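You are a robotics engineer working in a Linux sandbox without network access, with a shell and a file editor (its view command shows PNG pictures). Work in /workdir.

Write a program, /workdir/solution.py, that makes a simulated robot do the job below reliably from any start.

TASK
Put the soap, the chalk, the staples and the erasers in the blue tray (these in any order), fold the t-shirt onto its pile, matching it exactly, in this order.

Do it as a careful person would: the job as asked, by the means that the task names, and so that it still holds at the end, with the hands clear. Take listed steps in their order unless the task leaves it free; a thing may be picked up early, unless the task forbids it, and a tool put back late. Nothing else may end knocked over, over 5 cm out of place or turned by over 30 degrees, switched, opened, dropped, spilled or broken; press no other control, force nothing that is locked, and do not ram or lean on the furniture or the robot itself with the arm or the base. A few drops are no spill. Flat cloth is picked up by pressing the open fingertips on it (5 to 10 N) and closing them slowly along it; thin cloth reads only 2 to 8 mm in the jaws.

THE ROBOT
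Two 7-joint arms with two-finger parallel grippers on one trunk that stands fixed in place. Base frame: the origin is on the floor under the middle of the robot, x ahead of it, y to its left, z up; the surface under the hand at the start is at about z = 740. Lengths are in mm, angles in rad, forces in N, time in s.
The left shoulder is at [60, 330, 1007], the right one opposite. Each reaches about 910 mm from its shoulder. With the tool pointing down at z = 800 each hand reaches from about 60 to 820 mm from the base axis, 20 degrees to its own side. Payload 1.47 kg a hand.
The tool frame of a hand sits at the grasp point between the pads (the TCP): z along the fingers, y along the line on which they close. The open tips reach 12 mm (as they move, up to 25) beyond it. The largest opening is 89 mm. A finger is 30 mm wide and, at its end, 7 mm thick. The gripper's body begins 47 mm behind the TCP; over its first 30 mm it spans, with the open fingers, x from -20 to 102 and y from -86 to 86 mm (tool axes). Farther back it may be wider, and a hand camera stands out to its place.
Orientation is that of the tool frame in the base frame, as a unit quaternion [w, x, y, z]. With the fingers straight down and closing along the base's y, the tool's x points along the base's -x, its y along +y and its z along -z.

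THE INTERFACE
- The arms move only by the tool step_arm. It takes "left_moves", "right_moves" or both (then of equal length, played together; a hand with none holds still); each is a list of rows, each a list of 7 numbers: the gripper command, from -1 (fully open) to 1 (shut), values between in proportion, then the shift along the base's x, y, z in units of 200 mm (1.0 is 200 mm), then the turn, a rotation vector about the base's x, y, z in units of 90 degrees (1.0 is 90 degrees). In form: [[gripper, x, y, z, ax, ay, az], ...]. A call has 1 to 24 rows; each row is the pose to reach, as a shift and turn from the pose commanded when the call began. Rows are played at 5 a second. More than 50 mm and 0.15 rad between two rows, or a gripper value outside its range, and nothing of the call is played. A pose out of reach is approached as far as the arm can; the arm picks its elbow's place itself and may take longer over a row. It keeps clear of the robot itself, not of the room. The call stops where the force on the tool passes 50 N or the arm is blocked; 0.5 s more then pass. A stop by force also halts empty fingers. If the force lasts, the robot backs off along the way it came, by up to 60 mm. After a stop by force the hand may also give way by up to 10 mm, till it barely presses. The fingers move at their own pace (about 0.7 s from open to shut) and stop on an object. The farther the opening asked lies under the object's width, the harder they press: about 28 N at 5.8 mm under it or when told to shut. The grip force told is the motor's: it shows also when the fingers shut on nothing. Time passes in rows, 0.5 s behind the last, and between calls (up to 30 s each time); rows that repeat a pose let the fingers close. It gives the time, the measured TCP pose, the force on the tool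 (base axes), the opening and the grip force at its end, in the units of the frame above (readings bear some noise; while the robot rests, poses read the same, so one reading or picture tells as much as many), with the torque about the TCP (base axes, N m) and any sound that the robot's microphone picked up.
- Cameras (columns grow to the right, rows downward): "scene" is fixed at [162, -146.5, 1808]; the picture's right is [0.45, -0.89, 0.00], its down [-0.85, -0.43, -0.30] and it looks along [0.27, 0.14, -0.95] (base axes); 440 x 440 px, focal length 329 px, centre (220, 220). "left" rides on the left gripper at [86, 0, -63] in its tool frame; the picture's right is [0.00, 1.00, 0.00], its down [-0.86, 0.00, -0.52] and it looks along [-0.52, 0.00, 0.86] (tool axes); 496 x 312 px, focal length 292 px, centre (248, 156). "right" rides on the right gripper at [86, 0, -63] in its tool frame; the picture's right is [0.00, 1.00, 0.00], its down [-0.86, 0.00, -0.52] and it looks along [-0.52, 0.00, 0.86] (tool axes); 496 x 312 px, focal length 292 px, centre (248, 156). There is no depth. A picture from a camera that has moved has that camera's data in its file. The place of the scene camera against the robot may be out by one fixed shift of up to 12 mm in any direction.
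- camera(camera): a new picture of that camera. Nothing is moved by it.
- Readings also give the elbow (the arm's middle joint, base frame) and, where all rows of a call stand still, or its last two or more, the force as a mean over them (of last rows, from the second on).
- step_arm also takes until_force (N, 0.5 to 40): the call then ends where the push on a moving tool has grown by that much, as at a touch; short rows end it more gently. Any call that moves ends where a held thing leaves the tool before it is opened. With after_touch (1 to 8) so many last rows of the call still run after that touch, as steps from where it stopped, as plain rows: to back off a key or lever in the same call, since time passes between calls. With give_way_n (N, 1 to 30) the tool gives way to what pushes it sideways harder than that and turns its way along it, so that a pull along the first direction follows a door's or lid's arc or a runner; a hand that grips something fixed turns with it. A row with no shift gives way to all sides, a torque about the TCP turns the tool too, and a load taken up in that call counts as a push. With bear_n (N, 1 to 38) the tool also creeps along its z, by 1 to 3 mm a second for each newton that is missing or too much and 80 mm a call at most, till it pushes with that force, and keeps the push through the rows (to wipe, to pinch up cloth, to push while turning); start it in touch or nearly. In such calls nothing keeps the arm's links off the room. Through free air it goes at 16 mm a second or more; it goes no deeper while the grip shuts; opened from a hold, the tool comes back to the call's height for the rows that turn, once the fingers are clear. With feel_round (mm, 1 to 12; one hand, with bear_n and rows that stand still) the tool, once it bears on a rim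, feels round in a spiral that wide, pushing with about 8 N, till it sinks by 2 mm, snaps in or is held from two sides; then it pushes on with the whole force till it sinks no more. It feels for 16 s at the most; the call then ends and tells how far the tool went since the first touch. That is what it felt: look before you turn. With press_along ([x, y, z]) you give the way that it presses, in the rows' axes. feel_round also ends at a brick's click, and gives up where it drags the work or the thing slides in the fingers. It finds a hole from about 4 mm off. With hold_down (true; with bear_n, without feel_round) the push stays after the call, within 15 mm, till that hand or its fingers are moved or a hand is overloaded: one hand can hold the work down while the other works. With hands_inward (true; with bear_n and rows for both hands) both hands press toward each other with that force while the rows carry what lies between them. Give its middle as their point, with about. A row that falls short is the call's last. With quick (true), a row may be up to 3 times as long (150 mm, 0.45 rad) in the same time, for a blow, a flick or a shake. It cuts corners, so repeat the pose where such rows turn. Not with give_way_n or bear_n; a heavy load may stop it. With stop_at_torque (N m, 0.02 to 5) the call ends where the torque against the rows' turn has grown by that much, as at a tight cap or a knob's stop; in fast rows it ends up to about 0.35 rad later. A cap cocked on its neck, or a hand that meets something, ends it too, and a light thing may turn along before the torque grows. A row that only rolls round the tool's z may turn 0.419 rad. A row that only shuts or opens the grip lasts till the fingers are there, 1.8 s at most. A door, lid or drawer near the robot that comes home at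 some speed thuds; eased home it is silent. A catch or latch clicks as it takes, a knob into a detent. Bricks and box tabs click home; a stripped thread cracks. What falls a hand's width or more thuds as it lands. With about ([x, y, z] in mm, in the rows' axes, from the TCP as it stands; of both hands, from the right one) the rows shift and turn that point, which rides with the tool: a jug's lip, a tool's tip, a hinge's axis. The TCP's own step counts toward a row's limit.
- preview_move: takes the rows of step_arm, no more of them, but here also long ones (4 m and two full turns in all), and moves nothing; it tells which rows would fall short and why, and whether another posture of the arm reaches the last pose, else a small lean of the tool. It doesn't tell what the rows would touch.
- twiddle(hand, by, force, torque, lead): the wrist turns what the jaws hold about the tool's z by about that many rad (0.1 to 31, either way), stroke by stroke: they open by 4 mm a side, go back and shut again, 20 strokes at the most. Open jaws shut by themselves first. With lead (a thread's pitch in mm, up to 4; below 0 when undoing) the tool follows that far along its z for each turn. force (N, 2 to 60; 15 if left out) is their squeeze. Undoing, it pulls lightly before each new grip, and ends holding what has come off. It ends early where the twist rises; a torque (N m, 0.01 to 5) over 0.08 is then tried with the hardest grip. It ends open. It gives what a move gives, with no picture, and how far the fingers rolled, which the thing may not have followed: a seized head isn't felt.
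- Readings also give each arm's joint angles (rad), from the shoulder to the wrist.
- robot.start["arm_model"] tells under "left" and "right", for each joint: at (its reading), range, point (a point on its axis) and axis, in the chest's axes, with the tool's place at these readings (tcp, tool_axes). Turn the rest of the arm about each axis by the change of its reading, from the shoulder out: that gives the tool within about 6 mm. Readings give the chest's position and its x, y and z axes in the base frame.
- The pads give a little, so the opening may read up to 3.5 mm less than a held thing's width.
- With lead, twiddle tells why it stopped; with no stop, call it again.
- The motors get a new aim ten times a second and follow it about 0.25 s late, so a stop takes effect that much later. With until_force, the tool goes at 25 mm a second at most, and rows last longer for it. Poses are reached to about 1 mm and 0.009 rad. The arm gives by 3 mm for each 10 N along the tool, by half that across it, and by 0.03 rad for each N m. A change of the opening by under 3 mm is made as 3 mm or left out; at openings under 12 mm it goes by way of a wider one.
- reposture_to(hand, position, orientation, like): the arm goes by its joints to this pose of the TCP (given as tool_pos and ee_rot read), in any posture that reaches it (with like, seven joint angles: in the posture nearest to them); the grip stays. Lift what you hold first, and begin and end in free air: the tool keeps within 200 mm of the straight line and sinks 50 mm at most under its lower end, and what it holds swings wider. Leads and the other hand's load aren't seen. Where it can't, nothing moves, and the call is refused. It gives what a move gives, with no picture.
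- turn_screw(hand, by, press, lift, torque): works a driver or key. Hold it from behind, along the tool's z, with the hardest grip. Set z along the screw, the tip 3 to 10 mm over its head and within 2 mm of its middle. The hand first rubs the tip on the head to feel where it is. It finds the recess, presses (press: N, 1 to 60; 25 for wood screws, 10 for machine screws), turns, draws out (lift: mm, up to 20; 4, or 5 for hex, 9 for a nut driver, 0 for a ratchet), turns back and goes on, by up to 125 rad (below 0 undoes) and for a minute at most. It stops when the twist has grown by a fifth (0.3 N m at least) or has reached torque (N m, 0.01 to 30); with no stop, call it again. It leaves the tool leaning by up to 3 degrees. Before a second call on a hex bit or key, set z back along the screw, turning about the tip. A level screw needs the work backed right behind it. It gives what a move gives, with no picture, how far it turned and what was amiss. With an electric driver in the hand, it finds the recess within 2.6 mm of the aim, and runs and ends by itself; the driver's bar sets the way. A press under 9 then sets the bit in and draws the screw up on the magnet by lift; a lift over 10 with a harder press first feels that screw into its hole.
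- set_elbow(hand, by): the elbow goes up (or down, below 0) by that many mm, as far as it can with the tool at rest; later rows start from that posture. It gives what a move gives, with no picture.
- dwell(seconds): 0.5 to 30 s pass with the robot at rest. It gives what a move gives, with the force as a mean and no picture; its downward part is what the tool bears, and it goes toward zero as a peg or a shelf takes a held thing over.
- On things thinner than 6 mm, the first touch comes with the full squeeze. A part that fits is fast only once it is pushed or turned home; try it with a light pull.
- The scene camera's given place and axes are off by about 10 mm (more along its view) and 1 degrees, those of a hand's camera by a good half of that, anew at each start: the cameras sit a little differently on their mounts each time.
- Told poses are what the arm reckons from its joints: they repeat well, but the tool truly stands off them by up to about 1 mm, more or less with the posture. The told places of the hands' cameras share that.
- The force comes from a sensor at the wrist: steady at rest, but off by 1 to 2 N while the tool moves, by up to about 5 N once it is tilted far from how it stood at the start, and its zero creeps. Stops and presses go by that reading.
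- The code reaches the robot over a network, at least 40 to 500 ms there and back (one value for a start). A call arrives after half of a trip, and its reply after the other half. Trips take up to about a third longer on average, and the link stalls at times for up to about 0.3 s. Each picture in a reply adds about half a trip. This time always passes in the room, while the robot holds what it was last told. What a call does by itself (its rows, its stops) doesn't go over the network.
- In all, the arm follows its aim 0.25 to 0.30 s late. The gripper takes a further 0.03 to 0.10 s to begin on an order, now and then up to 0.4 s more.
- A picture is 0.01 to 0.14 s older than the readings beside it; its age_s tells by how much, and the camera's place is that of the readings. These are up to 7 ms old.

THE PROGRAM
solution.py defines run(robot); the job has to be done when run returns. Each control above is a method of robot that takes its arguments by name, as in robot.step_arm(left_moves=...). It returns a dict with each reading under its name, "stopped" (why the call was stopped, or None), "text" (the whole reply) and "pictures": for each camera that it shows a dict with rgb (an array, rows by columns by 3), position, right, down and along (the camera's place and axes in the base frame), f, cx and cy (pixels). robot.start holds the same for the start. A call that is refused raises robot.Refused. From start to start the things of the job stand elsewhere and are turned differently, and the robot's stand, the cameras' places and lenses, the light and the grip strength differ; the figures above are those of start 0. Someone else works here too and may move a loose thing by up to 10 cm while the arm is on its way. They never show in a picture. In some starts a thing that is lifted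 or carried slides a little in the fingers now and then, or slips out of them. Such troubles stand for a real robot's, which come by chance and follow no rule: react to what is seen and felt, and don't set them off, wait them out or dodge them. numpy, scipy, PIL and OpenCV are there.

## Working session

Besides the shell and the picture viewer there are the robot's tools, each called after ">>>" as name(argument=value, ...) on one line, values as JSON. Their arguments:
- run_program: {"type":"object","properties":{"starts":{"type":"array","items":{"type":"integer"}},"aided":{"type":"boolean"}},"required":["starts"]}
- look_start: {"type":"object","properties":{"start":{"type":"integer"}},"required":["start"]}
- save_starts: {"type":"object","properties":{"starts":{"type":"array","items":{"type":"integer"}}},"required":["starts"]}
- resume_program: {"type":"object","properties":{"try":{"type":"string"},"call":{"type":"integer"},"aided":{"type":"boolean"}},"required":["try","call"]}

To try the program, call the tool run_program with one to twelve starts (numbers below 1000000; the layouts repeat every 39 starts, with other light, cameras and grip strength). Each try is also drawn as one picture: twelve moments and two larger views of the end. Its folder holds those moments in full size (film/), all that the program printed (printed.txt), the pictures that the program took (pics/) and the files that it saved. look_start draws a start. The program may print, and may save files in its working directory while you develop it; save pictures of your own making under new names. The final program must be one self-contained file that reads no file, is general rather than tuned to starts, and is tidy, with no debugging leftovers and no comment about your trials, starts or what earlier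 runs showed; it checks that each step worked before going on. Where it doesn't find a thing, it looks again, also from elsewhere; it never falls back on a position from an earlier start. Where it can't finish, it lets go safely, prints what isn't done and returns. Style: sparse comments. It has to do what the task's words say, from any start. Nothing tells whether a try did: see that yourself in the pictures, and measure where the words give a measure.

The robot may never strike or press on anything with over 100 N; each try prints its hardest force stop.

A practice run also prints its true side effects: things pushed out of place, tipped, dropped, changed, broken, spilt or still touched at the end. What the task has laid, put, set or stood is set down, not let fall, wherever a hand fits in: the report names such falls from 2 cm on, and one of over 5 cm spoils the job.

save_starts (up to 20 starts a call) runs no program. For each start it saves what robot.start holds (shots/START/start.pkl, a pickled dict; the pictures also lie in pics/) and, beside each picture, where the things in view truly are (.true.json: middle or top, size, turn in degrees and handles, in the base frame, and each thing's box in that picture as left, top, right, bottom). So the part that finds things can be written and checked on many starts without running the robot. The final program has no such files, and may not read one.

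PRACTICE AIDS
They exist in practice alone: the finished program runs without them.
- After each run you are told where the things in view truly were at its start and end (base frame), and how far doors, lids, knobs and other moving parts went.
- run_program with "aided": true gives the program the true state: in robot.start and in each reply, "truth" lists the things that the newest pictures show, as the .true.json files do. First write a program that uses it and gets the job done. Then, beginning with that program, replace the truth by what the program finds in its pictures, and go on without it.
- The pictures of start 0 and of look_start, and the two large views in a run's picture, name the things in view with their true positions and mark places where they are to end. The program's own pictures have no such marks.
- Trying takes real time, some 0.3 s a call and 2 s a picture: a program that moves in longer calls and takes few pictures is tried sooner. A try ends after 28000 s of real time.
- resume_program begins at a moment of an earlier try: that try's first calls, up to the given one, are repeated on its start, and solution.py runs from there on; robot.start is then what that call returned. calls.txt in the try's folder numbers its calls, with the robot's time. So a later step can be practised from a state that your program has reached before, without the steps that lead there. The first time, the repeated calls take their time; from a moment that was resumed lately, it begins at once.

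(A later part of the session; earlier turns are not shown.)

```bash
cd /workdir; cat src/a_head.py src/b_arms.py src/c_see.py
```

```text
"""Puts four boxes into the blue tray, then spreads, folds and stacks the t-shirt.

Lengths are in mm and angles in rad, in the base frame.
"""
from copy import copy

import cv2
import numpy as np
from scipy import ndimage as ndi
from scipy.optimize import least_squares
from scipy.spatial.transform import Rotation as Rot

HANDS = ("left", "right")
SIDE = {"left": 1, "right": -1}
SHOULDER = {"left": np.array([60.0, 330, 1007]), "right": np.array([60.0, -330, 1007])}
TIP = 24.0  # shut fingertips beyond the TCP
WRIST_REACH = 628.0
TABLE = 740.0

BOXES = {"soap": (72, 46, 28), "chalk": (84, 40, 24), "staples": (64, 36, 26), "erasers": (70, 42, 30)}
TRAY = (270, 150, 30)
BOARD = (280, 220, 8)
FOLDED = (229, 189, 21)
PILE_TOP = TABLE + 50


class Failed(Exception):
    """A step that could not be done."""


# ---------------------------------------------------------------- geometry

def wrap(a):
    return (a + np.pi) % (2 * np.pi) - np.pi


def nearest_half_turn(a, ref):
    return ref + wrap(2 * (a - ref)) / 2


def at(xy, z):
    return np.array([xy[0], xy[1], z], float)


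def unit(a):
    return np.array([np.cos(a), np.sin(a)])


def angle(v):
    return float(np.arctan2(v[1], v[0]))


def norm(v):
    return float(np.linalg.norm(v))


def hat(v):
    return np.asarray(v, float) / max(norm(v), 1e-9)


def perp(v):
    return np.array([-v[1], v[0]])


def turned(v, a):
    return v[0] * unit(a) + v[1] * perp(unit(a))


def cuboid(centre, yaw, size, foot):
    u = unit(yaw)
    return np.array([at(centre + i * u * size[0] / 2 + j * perp(u) * size[1] / 2, foot + k * size[2])
                     for k in (0, 1) for i, j in ((1, 1), (-1, 1), (-1, -1), (1, -1))])


# ---------------------------------------------------------------- moving

def bearing(hand, p):
    return angle(np.asarray(p[:2]) - SHOULDER[hand][:2])


def radius(hand, p):
    return norm(np.asarray(p[:2]) - SHOULDER[hand][:2])


def orient(yaw, tilt=0.0, toward=None):
    """Fingers down, camera on the side yaw, then the fingertips swung by tilt toward a heading."""
    axis = at(perp(unit(yaw if toward is None else toward)), 0)
    return Rot.from_rotvec(-tilt * axis) * Rot.from_euler("z", yaw) * Rot.from_quat([1, 0, 0, 0])


def in_reach(hand, tip, turn):
    z = turn.apply([0, 0, 1.0])
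    wrist = np.asarray(tip) - (247 + TIP) * z - SHOULDER[hand]
    along = wrist @ z
    return np.hypot(along, norm(wrist - along * z) - 76) < WRIST_REACH


def reaching(hand, tip, turn, least=0.0):
    """The pose at tip, leaning outward from turn by no more than the arm's reach demands."""
    axis = at(perp(unit(bearing(hand, tip))), 0)
    for tilt in np.arange(least, 1.2, 0.02):
        leaning = Rot.from_rotvec(-tilt * axis) * turn
        if in_reach(hand, tip, leaning):
            break
    return np.array(tip, float), leaning


def upright(hand, tip, yaw):
    return reaching(hand, tip, orient(yaw))


def level_grasp(hand, tip, yaw, freedom):
    """The yaw and tilt nearest to the wish at which both fingertips meet the table, or None."""
    options = []
    for change in np.arange(-freedom, freedom + 0.01, 0.1):
        outward = np.cos(yaw + change - bearing(hand, tip)) > 0
        for tilt in np.arange(0, 0.8, 0.04) if outward else -np.arange(0, 0.4, 0.04):
            if in_reach(hand, tip, orient(yaw + change, tilt)):
                options.append((abs(change) + 1.2 * abs(tilt), yaw + change, tilt))
                break
    return min(options)[1:] if options else None


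def subdivide(keys, steps):
    """Rows between the keys, so that no entry changes by more than its step."""
    keys = np.array(keys, float)
    rows = []
    for a, b in zip(keys[:-1], keys[1:]):
        n = max(1, int(np.ceil(np.max(abs(b - a) / steps))))
        rows += [a + (b - a) * k / n for k in range(1, n + 1)]
    return rows


class Arms:
    """Moves the hands through waypoints (fingertip, orientation, opening); None keeps the former value."""

    def __init__(self, robot):
        self.robot, self.state = robot, robot.start
        self.gap = {hand: 89.0 for hand in HANDS}
        self.sync()

    def sync(self):
        self.tcp = {h: np.array(self.state[h + "_tool_pos"], float) for h in HANDS}
        self.turn = {h: Rot.from_quat(np.roll(self.state[h + "_ee_rot"], -1)) for h in HANDS}

    def tip(self, hand):
        return self.tcp[hand] + self.turn[hand].apply([0, 0, TIP])

    def opening(self, hand):
        return self.state[hand + "_opening"]

    def go(self, routes, step=46.0, pause=0, **options):
        """Tells whether the whole way was played."""
        now = {h: (self.tip(h), self.turn[h], self.gap[h]) for h in routes}
        rows = {h: [] for h in routes}
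        for k in range(max(map(len, routes.values()))):
            goal, n = {}, 1
            for h, route in routes.items():
                wish = tuple(route[min(k, len(route) - 1)]) + (None,) * 2
                goal[h] = tuple(old if new is None else new for old, new in zip(now[h], wish))
                swing = (goal[h][1] * now[h][1].inv()).magnitude()
                n = max(n, int(np.ceil((norm(goal[h][0] - now[h][0]) + TIP * swing) / step)), int(np.ceil(swing / 0.145)))
            for h in routes:
                (p, start, _), (q, end, gap) = now[h], goal[h]
                for f in np.arange(1, n + 1) / n:
                    turn = Rot.from_rotvec((end * start.inv()).as_rotvec() * f) * start
                    rows[h].append((p + f * (q - p) - turn.apply([0, 0, TIP]), turn, gap))
            now = goal
        return self.play({h: r + r[-1:] * pause for h, r in rows.items()}, options)

    def play(self, rows, options):
        for first in range(0, max(map(len, rows.values())), 24):
            moves = {}
            for h in rows:
                part = rows[h][first:first + 24]
                moves[h + "_moves"] = [[float(v) for v in (np.clip(1 - gap / 44.5, -1, 1), *(p - self.tcp[h]) / 200,
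                                                           *(turn * self.turn[h].inv()).as_rotvec() / (np.pi / 2))]
                                       for p, turn, gap in part]
                self.tcp[h], self.turn[h], self.gap[h] = part[-1]
            try:
                self.state = self.robot.step_arm(**moves, **options)
                cut_short = self.state["stopped"] or "out of reach" in self.state["text"]
            except self.robot.Refused:
                cut_short = True
            if cut_short or options:
                self.sync()
            if cut_short:
                return False
        return True

    def grip(self, hands, gap, **options):
        return self.go({h: [(None, None, gap)] for h in hands}, **options)

    def rise(self, hands, z):
        low = [h for h in hands if self.tip(h)[2] < z - 5]
        return not low or self.go({h: [reaching(h, at(self.tip(h), z), self.turn[h])] for h in low})

    def reposture(self, hand, tip, turn):
        heading = bearing(hand, tip)
        roll = wrap(angle(turn.apply([0, 1.0, 0])) + np.pi / 2 - heading)
        elbow_up = [-SIDE[hand] * heading, 0.0, 0.0, 1.8, 0.0, 1.2, SIDE[hand] * float(roll)]
        try:
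            self.state = self.robot.reposture_to(
                hand=hand, position=[float(v) for v in tip - turn.apply([0, 0, TIP])],
                orientation=[float(v) for v in np.roll(turn.as_quat(), 1)], like=elbow_up)
        except self.robot.Refused:
            return False
        self.sync()
        return not self.state["stopped"]

    def is_cramped(self, hand):
        joints = self.state[hand + "_joint angles"]
        return abs(joints[2]) > 1.1 or abs(joints[4]) > 1.4 or joints[5] < 0.3

    def ease(self, hands):
        """Gives cramped arms an easy posture at the pose they have, in free air."""
        for h in filter(self.is_cramped, hands):
            pose = self.tip(h), self.turn[h]
            self.rise([h], 900)
            self.reposture(h, *reaching(h, at(pose[0], max(pose[0][2], 880)), pose[1]))
            self.go({h: [pose]})

    def picture(self, hand):
        return self.robot.camera(camera=hand)["pictures"][hand]


# ---------------------------------------------------------------- seeing

def remount(picture, mount):
    """The picture with its camera's place corrected by a small shift and turn in the camera's axes."""
    axes = np.array([picture["right"], picture["down"], picture["along"]], float).T
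    true = axes @ Rot.from_rotvec(mount[3:]).as_matrix()
    return dict(picture, position=picture["position"] + axes @ mount[:3],
                right=true[:, 0], down=true[:, 1], along=true[:, 2])


def project(picture, points):
    d = np.asarray(points, float) - picture["position"]
    depth = np.maximum(d @ picture["along"], 1.0)
    return np.stack([picture["cx"] + picture["f"] * (d @ picture["right"]) / depth,
                     picture["cy"] + picture["f"] * (d @ picture["down"]) / depth], -1)


def disc(radius):
    n = 2 * int(round(radius)) + 1
    return cv2.getStructuringElement(cv2.MORPH_ELLIPSE, (n, n))


class TopView:
    """A picture laid onto a level plane, with colours taken relative to the table's wood."""

    def __init__(self, picture, centre, half, z=TABLE + 5, step=2.0):
        self.picture, self.z, self.step = picture, z, step
        half = np.broadcast_to(half, 2)
        self.origin = np.asarray(centre[:2], float) - half
        self.xy = self.origin + step * np.stack(np.meshgrid(*[np.arange(2 * h / step) for h in half], indexing="ij"), -1)
        rgb = cv2.GaussianBlur(picture["rgb"].astype(np.float32), (0, 0), 0.7) + 4
        r, g, b = np.log(rgb).transpose(2, 0, 1)
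        tone = np.dstack([r - g, b - g, g])
        wood = (r - g > 0.1) & (r - g < 0.5) & (b - g < -0.15) & (b - g > -0.6) & (g > 3.8)
        tone -= np.median(tone[wood], axis=0) if wood.sum() > 2000 else np.float32([0.22, -0.34, 4.7])
        fingers = (tone[..., 2] < -0.8) & (tone[..., 0] > -0.33) & (tone[..., 1] < 0.5)
        fingers[:int(0.62 * len(fingers))] = False
        clear = ~ndi.binary_dilation(ndi.binary_opening(fingers, disc(4)), iterations=2)
        uv = project(picture, np.dstack([self.xy, np.full(self.xy.shape[:2], z)])).astype(np.float32) - 0.5
        self.seen = cv2.remap(clear.astype(np.uint8), uv, None, cv2.INTER_NEAREST) > 0
        self.red, self.blue, self.light = cv2.remap(tone, uv, None, cv2.INTER_LINEAR).transpose(2, 0, 1)

    def colour(self, name):
        r, b, light = self.red, self.blue, self.light
        return self.seen & {
            "wood": lambda: (abs(r) < 0.1) & (abs(b) < 0.13) & (light > -0.9),
            "teal": lambda: (r < -0.42) & (b > -0.2 * r - 0.02) & (b < 0.48),
            "orange": lambda: (r > 0.04) & (b < -0.12) & (r - b > 0.4),
            "white": lambda: (r > -0.32) & (r < -0.09) & (b > 0.14) & (b < 0.45) & (light > -0.2),
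            "grey": lambda: (r > -0.42) & (r < -0.15) & (b > 0.2) & (b < 0.6),
            "blue": lambda: (b > 0.55) & (r < -0.25),
            "soap": lambda: (r < -0.3) & (b < 0.12),
            "chalk": lambda: (b < -0.2) & (r < 0.0) & (r > -0.3),
            "staples": lambda: (r > 0.2) & (b > 0.0),
        }[name]()

    def onto(self, points):
        """Where points in space appear on the plane."""
        eye = self.picture["position"]
        d = np.asarray(points, float) - eye
        return eye[:2] + d[..., :2] * (self.z - eye[2]) / d[..., 2:]

    def raised(self, xy, z):
        """Where something that appears at xy lies if its height is z."""
        eye = self.picture["position"]
        return eye[:2] + (xy - eye[:2]) * (z - eye[2]) / (self.z - eye[2])

    def area_of(self, corners):
        cells = np.round((self.onto(corners) - self.origin)[:, ::-1] / self.step).astype(np.int32)
        return cv2.fillConvexPoly(np.zeros(self.seen.shape, np.uint8), cv2.convexHull(cells), 1) > 0

    def blobs(self, mask, least, gap=0.0):
        """Connected parts of at least so many square mm, largest first."""
        mask = mask.astype(np.uint8)
        if gap:
            mask = cv2.morphologyEx(mask, cv2.MORPH_CLOSE, disc(gap / 2 / self.step))
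        labels, _ = ndi.label(cv2.morphologyEx(mask, cv2.MORPH_OPEN, disc(max(1, 2 / self.step))))
        areas = np.bincount(labels.ravel())[1:] * self.step ** 2
        return [labels == i + 1 for i in np.argsort(-areas) if areas[i] >= least]

    def is_cut(self, blob):
        return bool((ndi.binary_dilation(blob, iterations=2) & ~ndi.binary_erosion(self.seen)).any())


class Block:
    """A thing of a given size that stands at a height."""

    def __init__(self, centre, yaw, size, foot):
        self.size, self.foot = size, foot
        self.place(centre, yaw)

    def place(self, centre, yaw):
        self.centre, self.yaw, self.axis = np.array(centre, float), yaw, unit(yaw)

    def corners(self, margin=0.0):
        size = (self.size[0] + 2 * margin, self.size[1] + 2 * margin, self.size[2])
        return cuboid(self.centre, self.yaw, size, self.foot)

    def local(self, points):
        return (np.asarray(points)[..., :2] - self.centre) @ np.array([self.axis, perp(self.axis)]).T

    def beyond(self, points):
        """How far each point lies outside the outline."""
        return (abs(self.local(points)) - np.array(self.size[:2]) / 2).max(-1)


class Solid(Block):
    """The block whose outline best fits a blob."""

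    WAYS = np.array([unit(a) for a in np.arange(32) * np.pi / 16]).T

    def __init__(self, view, blob, size, foot, rounded=0.0):
        points = view.xy[blob]
        extent = (points @ self.WAYS).max(0) + view.step / 2
        _, (w, h), degrees = cv2.minAreaRect(points.astype(np.float32))
        guess = [*view.raised(points.mean(0), foot + size[2] / 2), np.radians(degrees + (90 if h > w else 0))]
        core = (size[0] - 2 * rounded, size[1] - 2 * rounded, size[2])

        def misfit(q):
            beyond = view.onto(cuboid(q[:2], q[2], core, foot)) @ self.WAYS + rounded - extent
            top, whole = beyond[4:].max(0), beyond.max(0)  # a shaded side may be missing from the blob
            return np.where(abs(top) < abs(whole), top, whole)

        fit = least_squares(misfit, guess, loss="soft_l1", f_scale=2.0, x_scale=[1, 1, 0.02])
        super().__init__(fit.x[:2], nearest_half_turn(fit.x[2], 0.0), size, foot)
        self.error = float(np.sqrt(np.mean(fit.fun ** 2)))


def find_box(view, name):
    """The box of that name, lying on any of its faces, or None."""
    a, b, c = BOXES[name]
    found = []
    masks = [view.colour("white"), view.colour("white") & (view.light > 0.08)] if name == "erasers" else [view.colour(name)]
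    for blob in (blob for mask in masks for blob in view.blobs(mask, 500, gap=14)):
        if blob.sum() * view.step ** 2 > 9000:
            continue
        if name == "erasers" and (view.blue[ndi.binary_fill_holes(blob)] > 0.42).mean() < 0.02:
            continue
        ways_up = [((a, b, c), 3.7)] if view.is_cut(blob) else [((a, b, c), 0.0), ((a, c, b), 0.7), ((b, c, a), 1.0)]
        for size, doubt in ways_up:
            box = Solid(view, blob, size, TABLE)
            found.append((box.error + doubt, box))
    error, box = min(found, key=lambda f: f[0], default=(np.inf, None))
    return box if error < 5.5 else None


def find_tray(view):
    for blob in view.blobs(view.colour("blue"), 15000, gap=8):
        tray = Solid(view, blob, TRAY, TABLE, rounded=12)
        if tray.error < 7 and not view.is_cut(blob):
            return tray
    return None


def find_print(view, cloth):
    """The middle of the printed sun and the way from the hills to it (toward the collar), or None."""
    suns = view.blobs(view.colour("white") & cloth, 500)
    hills = view.colour("orange") & cloth
    if not suns or hills.sum() * view.step ** 2 < 900:
        return None
    sun = view.xy[suns[0]].mean(0)
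    return sun, hat(sun - view.xy[hills].mean(0))


def find_pile(view, within=True):
    """The stack of folded shirts, its axis pointing to the collars, or None."""
    for blob in view.blobs((view.colour("teal") | view.colour("orange")) & within, 25000, gap=8):
        blob = ndi.binary_fill_holes(blob)
        pile = Solid(view, blob, (FOLDED[0] + 4, FOLDED[1], 15), PILE_TOP - 22, rounded=35)
        mark = find_print(view, blob)
        if mark and pile.error < 11 and not view.is_cut(blob):
            pile.place(pile.centre, nearest_half_turn(pile.yaw, angle(mark[1])))
            return pile
    return None


def find_board(view, near):
    """The pile's board, close to the pose of another thing, from where its grey borders on wood; or None."""
    reach = disc(2.5 / view.step).astype(bool)
    border = ndi.binary_dilation(view.colour("grey"), reach) & ndi.binary_dilation(view.colour("wood"), reach)
    points = view.raised(view.xy[border & view.area_of(cuboid(near.centre, near.yaw, (370, 300, 0), TABLE))], TABLE + 6)

    def beyond(q):
        return Block(q[:2], q[2], BOARD, TABLE).beyond(points)

    if len(points) < 200:
        return None
    q = [*near.centre, near.yaw]
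    for scale in (12.0, 4.0, 2.0):
        q = least_squares(beyond, q, loss="cauchy", f_scale=scale, x_scale=[1, 1, 0.01]).x
    board = Block(q[:2], q[2], BOARD, TABLE)
    on_rim = board.local(points[abs(beyond(q)) < 3.5])
    return board if len(np.unique(on_rim // 10, axis=0)) > 55 else None


def find_table_edge(view):
    """The least x at which the table is seen."""
    wood = view.blobs(view.colour("wood"), 0)[0]
    first = view.xy[wood.argmax(0)[wood.any(0)], 0]
    return float(np.percentile(view.raised(first, TABLE)[:, 0], 12))


def fit_mount(sightings):
    """How the hand's camera sits off its told place, from things seen in several pictures.

    A sighting is (name, picture, the thing's middle as that picture alone gives it).
    """
    names = sorted({name for name, _, _ in sightings})
    pixels = [project(picture, point) for _, picture, point in sightings]
    spread = np.array([4.0] * 3 + [0.007] * 3)

    def misfit(q):
        places = dict(zip(names, q[6:].reshape(-1, 2)))
        errors = [project(remount(picture, q[:6] * spread), at(places[name], point[2])) - pixel
                  for (name, picture, point), pixel in zip(sightings, pixels)]
        return np.concatenate([np.ravel(errors) / 0.4, q[:6] / 2])

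    guess = [np.mean([point[:2] for n, _, point in sightings if n == name], axis=0) for name in names]
    q = np.concatenate([np.zeros(6), np.ravel(guess)])
    for loss in ("soft_l1", "cauchy"):
        q = least_squares(misfit, q, loss=loss, f_scale=2.0).x
    return q[:6] * spread
```

```bash
cd /workdir; cat src/d_outline.py src/e_bench.py src/f_boxes.py
```

```text
class Outline:
    """The shirt as it lies: its rim every 2 mm anticlockwise, the outward normals and its print."""

    def __init__(self, view, cloth):
        self.view, self.cloth = view, cloth
        self.points = view.xy[cloth]
        self.centre, self.area = self.points.mean(0), cloth.sum() * view.step ** 2
        cells = max(cv2.findContours(cloth.astype(np.uint8), cv2.RETR_EXTERNAL, cv2.CHAIN_APPROX_NONE)[0], key=len)[:, 0]
        rim = ndi.gaussian_filter1d(view.xy[cells[:, 1], cells[:, 0]], 1.5, axis=0, mode="wrap")
        if np.sum(rim[:, 0] * np.roll(rim[:, 1], -1) - rim[:, 1] * np.roll(rim[:, 0], -1)) < 0:
            rim = rim[::-1]
        rim = np.vstack([rim, rim[:1]])
        length = np.r_[0, np.cumsum(np.linalg.norm(np.diff(rim, axis=0), axis=1))]
        self.rim = np.stack([np.interp(np.arange(0, length[-1], 2.0), length, rim[:, k]) for k in (0, 1)], 1)
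        way = np.roll(self.rim, -7, 0) - np.roll(self.rim, 7, 0)
        self.normal = np.stack([way[:, 1], -way[:, 0]], 1) / np.linalg.norm(way, axis=1)[:, None]
        self.mark = find_print(view, cloth)
        self.hills = view.xy[view.colour("orange") & cloth]

    def point(self, i):
        return self.rim[i % len(self.rim)]

    def farthest(self, p):
        return int(np.argmax(np.linalg.norm(self.rim - p, axis=1)))

    def frame(self, origin, up):
        """The cloth's points as distances along up and to the left of it."""
        return ((self.points - origin) @ np.array([up, perp(up)]).T).T

    def end_of(self, origin, way):
        """The last point of cloth on the line through origin."""
        along, aside = self.frame(origin, way)
        on_line = abs(aside) < 6
        if not on_line.any():
            raise Failed("the shirt does not lie where it was laid")
        return origin + way * along[on_line].max()

    def match(self, halves, length, depths, sides):
        """The rim indices of the ends of the stretch most like a pattern, and how unlike it is.

        The pattern gives, each with a tolerance: the distance of the ends, the depths between them
        and the angles at which the rim goes on for so many steps.
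        """
        rim = self.rim @ [1, 1j]
        i, k = np.arange(len(rim))[:, None], np.arange(*halves)

        def on(j):
            return rim[j % len(rim)]

        a, b = on(i - k), on(i + k)
        chord = (b - a) / abs(b - a)
        traits = [(abs(b - a) - length[0]) / length[1]]
        traits += [(((on(i + j * k // 2) - a) / chord).imag - depth) / depths[1] for j, depth in zip((-1, 0, 1), depths[0])]
        for n in sides[2]:
            traits += [(np.angle((on(i + k + n) - b) / chord) - sides[0]) / sides[1],
                       (np.angle((a - on(i - k - n)) / chord) + sides[0]) / sides[1]]
        unlike = np.sqrt(np.mean(np.square(traits), axis=0))
        middle, half = np.unravel_index(unlike.argmin(), unlike.shape)
        return middle + k[half], middle - k[half], unlike.min()

    def collar(self):
        """The rim index of the middle of the neck's notch, or None."""
        left, right, unlike = self.match((21, 33), (103, 6), ((8.5, 11.5, 8.5), 2.5), (0.52, 0.15, (8, 30)))
        return (left + right) // 2 if self.area > 55000 and unlike < (1.7 if self.area > 90000 else 1.35) else None

    def hem(self):
        """The rim indices of the hem's corners, or None."""
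        left, right, unlike = self.match((58, 82), (285, 22), ((0, 0, 0), 9), (1.53, 0.2, (20, 50, 85)))
        return (left, right) if self.area > 65000 and unlike < (1.5 if self.area > 76000 else 1.0) else None

    def shows_front(self, collar):
        """Whether the sun is seen, or the deep seam of the front neckline below that rim index."""
        neck, left = self.point(collar), hat(self.point(collar + 26) - self.point(collar - 26))
        view = TopView(self.view.picture, neck, 100, step=1.0)
        t = np.linspace(-1, 1, 21)
        depth, sag, skew = np.mgrid[26:63:1.5, 11:28:2, -10:11:2].reshape(3, -1, 1)

        def light(offset):
            xy = neck + 32 * t[:, None] * left + (depth - sag * t ** 2 + skew * t + offset)[..., None] * perp(left)
            return ndi.map_coordinates(view.light, (xy - view.origin).T, order=1)

        return bool(self.mark) or np.percentile((light(-7) + light(7)) / 2 - light(0), 20, axis=0).max() > 0.024


def find_shirt(view, pile):
    teal = view.colour("teal") | view.colour("orange")
    if pile:
        teal &= ~view.area_of(cuboid(pile.centre, pile.yaw, (FOLDED[0] + 36, FOLDED[1] + 26, 42), PILE_TOP - 42))
    blobs = view.blobs(teal, 9000, gap=6)
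    return Outline(view, ndi.binary_fill_holes(blobs[0])) if blobs else None


# ---------------------------------------------------------------- the workplace

PARK = {"left": (np.array([400.0, 450, 1000]), orient(0, 0.1)),
        "right": (np.array([400.0, -330, 1000]), orient(0.2, 0.1))}
CAMERA = np.array([86.0, 0, -63 - TIP])  # from the fingertips, in the tool's axes
CAMERA_TILT = 0.544


class Bench:
    """The arms, their cameras and where the tray, the pile and the table's edge are."""

    def __init__(self, robot):
        self.arms = Arms(robot)
        self.mount = {hand: np.zeros(6) for hand in HANDS}
        self.tray = self.pile = self.board = self.home = self.edge = None

    def picture(self, hand):
        return remount(self.arms.picture(hand), self.mount[hand])

    def park(self, hand):
        self.arms.rise([hand], 860)
        self.settle({hand: PARK[hand]})

    def settle(self, poses):
        """Brings empty hands to poses in free air, in an easy posture."""
        arms = self.arms
        routes = {h: [(at(arms.tip(h), max(arms.tip(h)[2], 840)),), (*pose, 89)] for h, pose in poses.items()}
        arrived = arms.go(routes)
        for h, pose in poses.items():
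            if arms.is_cramped(h) or not arrived:
                arms.rise([h], 950)
                arms.reposture(h, *pose)
        if not arrived:
            arms.grip(poses, 89)

    def look_down(self, xy, z=1320, yaw=0.0):
        """A picture straight down from the left hand, with the right one out of the way."""
        turn = orient(yaw, CAMERA_TILT)
        eye = at(xy, z)
        while not in_reach("left", eye - turn.apply(CAMERA), turn):
            eye += 10 * hat(SHOULDER["left"] - eye)
        self.settle({"left": (eye - turn.apply(CAMERA), turn), "right": PARK["right"]})
        return self.picture("left")

    @staticmethod
    def overview(picture):
        return TopView(picture, (520, 220), (400, 680), z=TABLE + 15, step=1.5)

    def survey(self):
        for hand, y in (("left", 250), ("right", -250)):
            self.arms.reposture(hand, np.array([450.0, y, 1030]), orient(0, 0.3))
        first = self.look_down((450, 220), 1330)
        view = self.overview(first)
        boxes = [box.centre for box in (find_box(view, name) for name in BOXES) if box]
        x, y = np.mean(boxes, axis=0) if boxes else (380, 220)
        pictures = [first,
                    self.look_down((x + 50, y - 20), 1280, np.pi / 2),
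                    self.look_down((x + 110, y + 340), 1220),
                    self.look_down((x + 110, y - 260), 1250),
                    self.look_down((x + 50, y), 1200, -np.pi / 2)]
        sightings = []
        for picture in pictures:
            view = self.overview(picture)
            for name in BOXES:
                box = find_box(view, name)
                if box:
                    sightings.append((name, picture, at(box.centre, TABLE + box.size[2] / 2)))
        if sightings:
            self.mount["left"] = fit_mount(sightings)
        views = [self.overview(remount(picture, self.mount["left"])) for picture in pictures]
        self.edge = min(map(find_table_edge, views))
        self.pile = find_pile(views[2]) or self.search(find_pile, (x + 150, y + 350))
        self.tray = find_tray(views[3]) or self.search(find_tray, (x + 150, y - 300))

    def find_home(self):
        """Notes where the pile and its board stand before they are moved."""
        self.pile = self.search(find_pile, self.pile.centre, 1250) or self.pile
        self.board = find_board(self.last_view, self.pile) or self.search(lambda view: find_board(view, self.pile), self.pile.centre)
        if not self.board:
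            raise Failed("the pile's board is not to be seen")
        self.home = copy(self.board)
        self.pile.place(self.pile.centre, self.board.yaw + 0.015)

    def board_is_at(self, centre, yaw):
        swing = yaw - self.board.yaw
        self.pile.place(centre + turned(self.pile.centre - self.board.centre, swing), self.pile.yaw + swing)
        self.board.place(centre, yaw)

    def look_at_board(self):
        seen = self.search(lambda view: find_board(view, self.board), self.board.centre, 1250)
        if not seen:
            raise Failed("the pile's board is not to be seen")
        self.board_is_at(seen.centre, seen.yaw)

    def search(self, find, xy, z=1280):
        """Looks for a thing from above xy, then from places around it."""
        for shift in ((0, 0), (-80, 0), (0, 150), (0, -150), (120, 0)):
            self.last_view = self.overview(self.look_down(np.add(xy, shift), z))
            thing = find(self.last_view)
            if thing:
                return thing
        return None


# ---------------------------------------------------------------- the boxes

CARRY_HEIGHT = TABLE + 48
FINGER_ROOM = 17.0


def in_tray(tray, box):
    return tray.beyond(box.corners()).max() < 2


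def free_slot(tray, box, others, end):
    """The first place from the tray's far (1) or near (-1) end where the box fits, with room for the fingers."""
    rims = [np.linspace(c[k], c[(k + 1) % 4], 12) for c in (tray.local(o.corners()) for o in others) for k in range(4)]
    taken = np.vstack(rims) if rims else np.full((1, 2), 1e4)
    half = np.array([box.size[1], box.size[0]]) / 2
    inner = np.array(TRAY[:2]) / 2 - 3
    slots = []
    for a in np.arange(-110, 111, 2.0):
        for b in (0, -12, 12, -22, 22):
            walls = inner - np.abs([a, b]) - half + [0, 10]
            room = min(walls.min(), (abs(taken - [a, b]) - half + [0, 8]).max(1).min())
            slots.append((-min(room, FINGER_ROOM), abs(b) - end * a, a, b))
    lack, _, a, b = min(slots)
    if -lack < 9:
        raise Failed("no room is left in the tray")
    return tray.centre + a * tray.axis + b * perp(tray.axis)


def box_grasp(hand, box, slot, tray):
    """Yaws for taking and setting down, and one tilt with which both are in reach, or None."""
    across = -SIDE[hand] * np.pi / 2
    take, put = nearest_half_turn(box.yaw, across), nearest_half_turn(tray.yaw + np.pi / 2, across)
    for tilt in np.arange(0, 0.5, 0.05):
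        if all(in_reach(hand, at(xy, TABLE + 5), orient(yaw, tilt)) for xy, yaw in ((box.centre, take), (slot, put))):
            return take, put, tilt
    return None


def close_look(bench, hand, name, around):
    return find_box(TopView(bench.picture(hand), around, 220, z=TABLE + 15, step=1.0), name)


def take_box(bench, hand, name, box, slot):
    """Grips the box, following it if it is moved meanwhile. Returns it as last seen, or None."""
    arms = bench.arms
    for _ in range(5):
        grasp = box_grasp(hand, box, slot, bench.tray)
        if not grasp:
            return None
        yaw, _, tilt = grasp
        turn = orient(yaw, tilt)
        goal = at(box.centre, TABLE + 7 + 15 * np.sin(tilt))
        if not arms.go({hand: [(goal - turn.apply([0, 0, 100]), turn, 89)]}):
            return None
        arms.ease([hand])
        seen = close_look(bench, hand, name, box.centre)
        if not seen:
            arms.go({hand: [(at(box.centre, TABLE + 240), orient(yaw, 0.15))]})
            box = close_look(bench, hand, name, box.centre)
            if not box:
                return None
            continue
        moved, box = norm(seen.centre - box.centre) > 25 or abs(np.sin(seen.yaw - box.yaw)) > 0.3, seen
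        if moved:
            continue
        turn = orient(nearest_half_turn(box.yaw, yaw), tilt)
        goal = at(box.centre, goal[2])
        arms.go({hand: [(goal - turn.apply([0, 0, box.size[2] + 8]), turn, box.size[1] + 30)]})
        if arms.go({hand: [(goal,)]}, until_force=8):
            arms.grip([hand], 0)
            if abs(arms.opening(hand) - box.size[1]) < 6:
                return box
            arms.grip([hand], max(box.size[1], arms.opening(hand)) + 20)
        arms.rise([hand], TABLE + 100)
    return None


def set_down(arms, hand, z, width):
    arms.go({hand: [(at(arms.tip(hand), z),)]}, until_force=5)
    arms.grip([hand], width + 10)
    arms.rise([hand], TABLE + 110)


def stow_box(bench, name, box, others):
    """Carries one box, low over the table, into the tray. Returns where it was left there, or None."""
    arms, tray = bench.arms, bench.tray
    slots = {h: free_slot(tray, box, others, -SIDE[h]) for h in HANDS}
    grasps = {h: box_grasp(h, box, slots[h], tray) for h in HANDS}
    able = [h for h in HANDS if grasps[h]]
    if not able:
        raise Failed(f"the {name} is out of reach")
    hand = min(able, key=lambda h: grasps[h][2] + (max(radius(h, box.centre), radius(h, slots[h])) + 60 * SIDE[h]) / 1000)
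    slot = slots[hand]
    bench.park("left" if hand == "right" else "right")
    arms.go({hand: [upright(hand, at((arms.tip(hand)[:2] + box.centre) / 2, 940), grasps[hand][0] / 2)]})
    box = take_box(bench, hand, name, box, slot)
    if not box:
        arms.rise([hand], TABLE + 150)
        return None
    start, take = arms.tip(hand), arms.turn[hand]
    _, yaw, tilt = box_grasp(hand, box, slot, tray) or grasps[hand]
    z = CARRY_HEIGHT + start[2] - TABLE - 7
    corner = (start[0], min(start[1], slot[1] + 130))
    carried = arms.go({hand: [(at(start, z),), (at(corner, z),), (at(slot, z), orient(yaw, tilt))]})
    if arms.opening(hand) < box.size[1] - 8:
        arms.rise([hand], TABLE + 150)
        return None
    view = TopView(bench.picture(hand), slot, 150, z=TABLE + 4, step=1.0)
    if not carried or (view.colour("wood") & view.area_of(tray.corners(-12)[:4])).sum() > 600:
        arms.go({hand: [(at(corner, z), take), (at(start, z),)]})
        set_down(arms, hand, start[2] - 2, box.size[1])
        return None
    set_down(arms, hand, start[2] + 1, box.size[1])
    box.centre, box.yaw = slot, yaw
    return box


def look_for_boxes(bench):
    tray = bench.tray
    row = np.array([bench.edge + 190, tray.centre[1]])
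    boxes = {}
    for shift in ((0, 110), (0, 380), (-90, 60), (-90, 330), (150, 200), (0, 560)):
        view = bench.overview(bench.look_down(row + shift, 1300))
        bench.tray = find_tray(view) or bench.tray
        boxes.update({name: find_box(view, name) for name in BOXES if not boxes.get(name)})
        if all(boxes.values()):
            break
    return {name: box for name, box in boxes.items() if box}


def stow_boxes(bench):
    """Returns the names of the boxes that are not seen in the tray in the end."""
    for attempt in range(9):
        boxes = look_for_boxes(bench)
        stowed = {name: box for name, box in boxes.items() if in_tray(bench.tray, box)}
        if len(stowed) == len(boxes) or attempt == 8:
            break
        for name in sorted(set(boxes) - set(stowed), key=lambda n: boxes[n].centre[1]):
            placed = stow_box(bench, name, boxes[name], list(stowed.values()))
            if not placed:
                break
            stowed[name] = placed
    return [name for name in BOXES if name not in stowed]
```

```bash
cd /workdir; cat src/g_hold.py src/h_spread.py
```

```text
# ---------------------------------------------------------------- handling cloth

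TUNE = dict(bite=66, force=10, inset=30, line=(97, 103), pitch=0.5, travel=260)


def work_centre(bench):
    """The middle of the free table between the tray and the pile."""
    right = bench.tray.corners()[:, 1].max()
    left = bench.home.centre[1] - BOARD[1] / 2 + 10
    return np.array([max(bench.edge, 260) + 250, (left + right) / 2])


def look_at_shirt(bench, centre=None):
    home = work_centre(bench)
    centre, shirt = home if centre is None else centre, None
    for z, shift in ((1320, (-60, -200)), (1380, (-60, 200)), (1380, (150, 0))):
        view = TopView(bench.look_down(centre, z), centre, 420)
        seen = find_shirt(view, bench.pile)
        if seen and not view.is_cut(seen.cloth):
            return seen
        shirt = seen or shirt
        centre = (seen.points.min(0) + seen.points.max(0)) / 2 - [40, 0] if seen else home + shift
    if not shirt:
        raise Failed("the t-shirt is not to be seen")
    return shirt


def is_free(bench, xy, yaw, width):
    """Whether open fingers can come down on the table here."""
    pads = cuboid(xy, yaw, (30, width + 16, 0), TABLE)
    pads = np.vstack([pads[:4], (pads[:4] + np.roll(pads[:4], 1, 0)) / 2])
    return bench.tray.beyond(pads).min() > 6 and bench.pile.beyond(pads).min() > 12 and pads[:, 0].min() > bench.edge - 8


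def pinch(bench, grasps, width, least=0.9, z=TABLE + 6, force=7):
    """Presses the open fingertips on the cloth and shuts them; a hand that gets too little tries again.

    A grasp is (xy, yaw, tilt).
    """
    arms, routes, goals = bench.arms, {}, {}
    for hand, (xy, yaw, tilt) in grasps.items():
        turn, now = orient(yaw, tilt), arms.tip(hand)
        goals[hand] = goal = at(xy, z + 15 * abs(np.sin(tilt)))
        halfway = upright(hand, at((now[:2] + xy) / 2 + [0, 50 * SIDE[hand]], max(900, (now[2] + 820) / 2)), yaw / 2)
        routes[hand] = [halfway, (goal - turn.apply([0, 0, 70]), turn, width)]
    if not arms.go(routes):
        return False
    arms.ease(grasps)
    routes = {h: [(goals[h],)] for h in grasps}
    for attempt in range(3):
        if not arms.go(routes):
            break
        closing = [(None, None, gap) for gap in (*np.arange(width, 13, -8), 0)]
        arms.go({h: closing for h in routes}, bear_n=force + 2 * attempt)
        empty = [h for h in routes if arms.opening(h) < least]
        if not empty or attempt == 2 and holds(arms, empty):
            return True
        if width < 76 and all(is_free(bench, *grasps[h][:2], width + 12) for h in empty):
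            width += 12
        arms.grip(empty, 24)
        routes = {h: [(goals[h] + [0, 0, 30],), (None, None, width), (goals[h],)] for h in empty}
    let_go(arms, grasps)
    return False


def holds(arms, hands):
    return all(arms.opening(hand) >= 0.9 for hand in hands)


def let_go(arms, hands, gap=28, away=(0, 0)):
    """Opens low over the table and draws the fingers off the cloth."""
    high = [h for h in hands if arms.tip(h)[2] > PILE_TOP + 60]
    if any(holds(arms, [h]) for h in high):
        arms.go({h: [reaching(h, at(arms.tip(h), PILE_TOP + 40), arms.turn[h])] for h in high})
    arms.grip(hands, gap)
    back = {h: arms.tip(h) + at(away, 0) - arms.turn[h].apply([0, 0, 35]) for h in hands}
    arms.go({h: [reaching(h, back[h] + [0, 0, rise], arms.turn[h]) for rise in (0, 50)] for h in hands})


def carry_one(arms, keys, **options):
    """Moves the left hand through keys (x, y, z, yaw)."""
    route = [upright("left", key[:3], key[3]) for key in subdivide(keys, [130, 130, 130, 0.8])]
    return arms.go({"left": route}, **options) and holds(arms, ["left"])


def span_line(left, right):
    return np.pi / 2 + wrap(angle(left - right) - np.pi / 2)


class Span:
    """Cloth held between both hands.

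    Its pose is (x, y, z, line, length, pitch): the line runs from the right hand to the left one,
    and the pitch swings the fingertips about it, toward its left.
    """

    def __init__(self, bench, grasps, lean=0.0):
        self.arms, self.grasps, self.lean = bench.arms, grasps, {"left": 0.0, "right": lean}
        left, right = grasps["left"][0], grasps["right"][0]
        line = span_line(left, right)
        self.twist = {h: grasps[h][1] - line for h in HANDS}
        self.pose = np.array([*(left + right) / 2, TABLE + 6, line, norm(left - right), 0.0])

    @classmethod
    def take(cls, bench, pairs, width=44, freedom=1.0):
        """Pinches the best of the choices (left spot, right spot, line at the end).

        A spot is (xy, the way the fingers close).
        """
        plans = []
        for left_spot, right_spot, last_line in pairs:
            a, b = left_spot[0], right_spot[0]
            line, length = span_line(a, b), norm(a - b)
            crossing = max(bearing("left", a) - line, line - np.pi - bearing("right", b)) + 130 / max(length, 130)
            if crossing > 0.3:
                continue
            options = {h: cls.ways(bench, h, spot, line, last_line, width, freedom) for h, spot in zip(HANDS, (left_spot, right_spot))}
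            for cost_l, inward_l, left in options["left"]:
                for cost_r, inward_r, right in options["right"]:
                    crowding = (inward_l + inward_r) * 105 + 90 - length
                    if crowding < 20:
                        cost = cost_l + cost_r + 0.3 * abs(line - 1.7) + max(crowding + 60, 0) / 100 + 4 * max(crossing + 0.2, 0)
                        plans.append((cost, {"left": left, "right": right}))
        if not plans:
            return None
        grasps = min(plans, key=lambda plan: plan[0])[1]
        return cls(bench, grasps) if pinch(bench, grasps, width) else None

    @staticmethod
    def ways(bench, hand, spot, line, last_line, width, freedom):
        """The ways to pinch a spot, as (cost, how far the camera points at the other hand, grasp)."""
        xy, closing = spot
        ways = []
        for quarter in (-1, 1):
            wish = bearing(hand, xy) + wrap(angle(closing) + quarter * np.pi / 2 - bearing(hand, xy))
            for change in (0, -0.4 * freedom, 0.4 * freedom):
                grasp = level_grasp(hand, at(xy, TABLE + 5), wish + change, freedom - abs(change))
                if not grasp or not is_free(bench, xy, grasp[0], width):
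                    continue
                yaw, tilt = grasp
                rolls = np.array([yaw - bearing(hand, xy), yaw + last_line - line - bearing(hand, work_centre(bench))])
                roll = abs(rolls - 0.15 * SIDE[hand]).max()
                if roll < 2.55:
                    cost = abs(yaw - wish) + 1.2 * abs(tilt) + 0.15 * roll ** 2
                    ways.append((cost, max(-SIDE[hand] * np.cos(yaw - line), 0), (xy, yaw, tilt)))
        return ways

    def hand_pose(self, hand, row):
        _, _, z, line, length, pitch = row
        tip = at(row[:2] + SIDE[hand] * unit(line) * length / 2, z)
        duck = np.clip(0.65 - line, 0, 0.65)  # keeps the right wrist from under the left forearm
        if hand == "left":
            pitch, duck = pitch * (1 - duck / 0.65), 0.0
        turn = Rot.from_rotvec(pitch * at(unit(line), 0)) * orient(self.twist[hand] + line, self.lean[hand])
        return reaching(hand, tip, turn, max(duck - abs(pitch), 0))

    def carry(self, keys, **options):
        rows = subdivide([self.pose, *keys], [120, 120, 120, 0.4, 200, 0.4])
        self.pose = rows[-1]
        done = self.arms.go({h: [self.hand_pose(h, row) for row in rows] for h in HANDS}, **options)
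        return (done or "until_force" in options) and holds(self.arms, HANDS)

    def tighten(self, most):
        """Moves the hands apart until the cloth pulls."""
        held = self.carry([[*self.pose[:4], most, self.pose[5]]], until_force=3)
        self.pose[4] = norm(self.arms.tip("left") - self.arms.tip("right"))
        return held

    def hang(self, xy, z, line, length):
        here = self.pose
        slack = min(length, here[4]) - 5
        keys = [[*(here[:2] + xy) / 2, (TABLE + z) / 2 + 45, (here[3] + line) / 2, slack, 0], [*xy, z, line, slack, 0]]
        return self.carry(keys, pause=1) and self.tighten(length)

    def hang_and_lay(self, start, end, lines, drop, length, pitch=0.0):
        """Lifts the cloth clear, then trails it from start to end, so that it comes to lie smooth."""
        way, top = hat(end - start), TABLE + drop + 35
        done = self.hang(start, top, lines[0], length)
        taut, pitch = self.pose[4], -pitch * np.sign(way @ perp(unit(lines[1])))
        laid = [[*start + 30 * way, top - 55, lines[0], taut, 0],
                [*end - 100 * way, TABLE + 55, lines[1], taut, pitch],
                [*end, TABLE + 14 + 8 * abs(pitch), lines[1], taut, pitch]]
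        done = done and self.carry(laid, step=40)
        let_go(self.arms, HANDS, away=(10 - 15 * abs(pitch)) * way)
        return done


# ---------------------------------------------------------------- spreading the shirt

DIAGONAL = 455  # a hem corner is at least this far from the opposite sleeve
SHIRT_LENGTH = 400
HILLS_ABOVE_HEM = 232
NEAREST_HOLD = 270


def rim_spot(shirt, i, inset=15):
    i %= len(shirt.rim)
    return shirt.rim[i] - inset * shirt.normal[i], shirt.normal[i]


def tip_spot(shirt, i, inset=15):
    tip = shirt.rim[i]
    way = hat(tip - shirt.rim[np.linalg.norm(shirt.rim - tip, axis=1) < 60].mean(0))
    return tip - inset * way, way


def farthest_lay(bench, near, heading, length, limit):
    """The farthest point on a ray at which both hands still reach, holding a span across it."""
    across = nearest_half_turn(heading + np.pi / 2, np.pi / 2)
    point = np.array(near, float)
    while point[0] < bench.edge + 540 and all(radius(h, point + SIDE[h] * unit(across) * length / 2) < limit for h in HANDS):
        point += 5 * unit(heading)
    return point


def trail(bench, grasp, start, end, z=TABLE + 6):
    """Hangs the shirt from the left hand and trails it across the table."""
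    arms = bench.arms
    if not pinch(bench, {"left": grasp}, 44, z=z):
        return False
    xy, yaw, _ = grasp
    way, lifted = hat(end - start), [*(xy + start) / 2, 1050, yaw] if z < PILE_TOP else [*xy, 1250, yaw]
    hung = carry_one(arms, [[*arms.tip("left"), yaw], lifted, [*start, 1290, 0]], pause=2)
    laid = hung and carry_one(arms, [[*start, 1290, 0], [*start + 40 * way, 1220, 0],
                                     [*end - 90 * way, TABLE + 70, 0], [*end, TABLE + 20, 0]])
    let_go(arms, ["left"], gap=40)
    return laid


def grasp_near(bench, shirt, tip):
    """The left hand's grasp on the rim that is nearest to a rim index."""
    for i in np.argsort(np.linalg.norm(shirt.rim - shirt.rim[tip], axis=1))[::10]:
        xy, way = tip_spot(shirt, i)
        grasp = level_grasp("left", at(xy, TABLE + 5), nearest_half_turn(angle(way) + np.pi / 2, bearing("left", xy)), 1.5)
        if grasp and is_free(bench, xy, grasp[0], 44):
            return xy, *grasp
    raise Failed("the t-shirt is out of reach")


def lay_by_diagonal(bench, shirt, attempt):
    """What hangs lowest from one corner is the opposite corner; laid by both, the shirt shows its collar or its hem."""
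    centre = work_centre(bench)
    start, end = centre + [-200, -130], centre + [250, 170]
    ends = np.array([shirt.rim @ unit(a) for a in np.arange(12) * np.pi / 6]).argmax(1)
    ends = ends[np.argsort(-np.linalg.norm(shirt.rim[ends] - shirt.centre, axis=1))]
    pick = ends[0 if attempt < 2 else 3 * attempt % 8]
    for step in range(6):
        laid = trail(bench, grasp_near(bench, shirt, pick), start, end)
        shirt = look_at_shirt(bench)
        held = int(np.argmax(shirt.rim @ hat(end - shirt.centre))) if laid else shirt.farthest(shirt.centre)
        pick = low = shirt.farthest(shirt.rim[held])
        line = shirt.rim[low] - shirt.rim[held]
        if norm(line) > DIAGONAL - 5 * step:
            break
        if step % 2:  # the neck and the hem each hang lowest from the other, so go on from the side
            pick = np.argmax(abs((shirt.rim - shirt.rim[held]) @ perp(line)))
    spots = tip_spot(shirt, held), tip_spot(shirt, low)
    span = Span.take(bench, [(*spots, 2.0), (*spots[::-1], 2.0)], freedom=1.5)
    if span:
        end = centre + [55, 0]
        span.hang_and_lay(np.array([max(end[0] - 310, NEAREST_HOLD), end[1] - 70]), end, (1.65, 2.05), 260, norm(line) - 10)


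def lay_by_edge(bench, spots, face_up, length):
    """Lays the shirt face up by two spots, the left and the right one as seen toward their edge.

    Returns the way in which that edge then faces, or None.
    """
    span = Span.take(bench, [(*spots, 1.4), (*spots[::-1], 1.4)])
    if not span:
        return None
    away = (span.grasps["left"][0] is spots[0][0]) == face_up
    centre = work_centre(bench)
    slant = -0.15 if away else -0.25
    line = slant + np.pi / 2
    near_x = NEAREST_HOLD + (0 if away else max(bench.edge - 200, 40))
    near = np.array([near_x, centre[1] + (near_x - centre[0] - (40 if away else -30)) * np.tan(slant)])
    far = farthest_lay(bench, near, slant, length, 835 if away else 860)
    start, end = (near, far) if away else (far, near)
    return hat(end - start) if span.hang_and_lay(start, end, (line, line), SHIRT_LENGTH, length) else None


class Body:
    """The lower part of a shirt that lies face up, measured from its print and its hem."""

    def __init__(self, shirt, up):
        feet = [shirt.hills[np.argmax(shirt.hills @ (s * perp(up) - 0.7 * up))] for s in (1, -1)]
        base, self.print_width = np.mean(feet, axis=0), norm(feet[0] - feet[1])
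        up = hat(up - perp(hat(feet[0] - feet[1])))
        hem = [shirt.end_of(base + s * 80 * perp(up), -up) for s in (1, -1)]
        self.skew = wrap(angle(hem[0] - hem[1]) - angle(feet[0] - feet[1]))
        self.up = -perp(hat(hat(hem[0] - hem[1]) + hat(feet[0] - feet[1])))
        self.drop = (base - np.mean(hem, axis=0)) @ self.up
        self.middle = base - (HILLS_ABOVE_HEM - HALF_LINE + (self.drop - HILLS_ABOVE_HEM) / 3) * self.up
        self.sides = [norm(shirt.end_of(self.middle, s * perp(self.up)) - self.middle) for s in (1, -1)]

    def is_flat(self):
        return (68 < self.print_width < 135 and abs(self.skew) < 0.2 and abs(self.drop - HILLS_ABOVE_HEM) < 25
                and 115 < min(self.sides) and max(self.sides) < 185 and sum(self.sides) > 272)


def spread(bench):
    """Returns the body of the shirt once it lies open and face up."""
    up, in_a_row, restarts = None, [], 0
    for _ in range(24):
        shirt = look_at_shirt(bench)
        face_up, collar, hem = len(shirt.hills) > 250, shirt.collar(), shirt.hem()
        if face_up and up is not None:
            body = Body(shirt, up)
            if body.is_flat():
                return body
        if collar is not None and len(in_a_row) < 5 and in_a_row[-2:] != ["shoulders"] * 2:
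            spots = [rim_spot(shirt, collar + s * 58, 17) for s in (1, -1)]
            up = lay_by_edge(bench, spots, shirt.shows_front(collar) if up is None else face_up, 226)
            in_a_row.append("shoulders")
        elif hem and len(in_a_row) < 5 and in_a_row[-1:] != ["hem"]:
            down = lay_by_edge(bench, [tip_spot(shirt, i % len(shirt.rim), 18) for i in hem], face_up, 290)
            up = None if down is None else -down
            in_a_row.append("hem")
        else:
            lay_by_diagonal(bench, shirt, restarts)
            up, in_a_row, restarts = None, [], restarts + 1
    raise Failed("the t-shirt would not lie flat")
```

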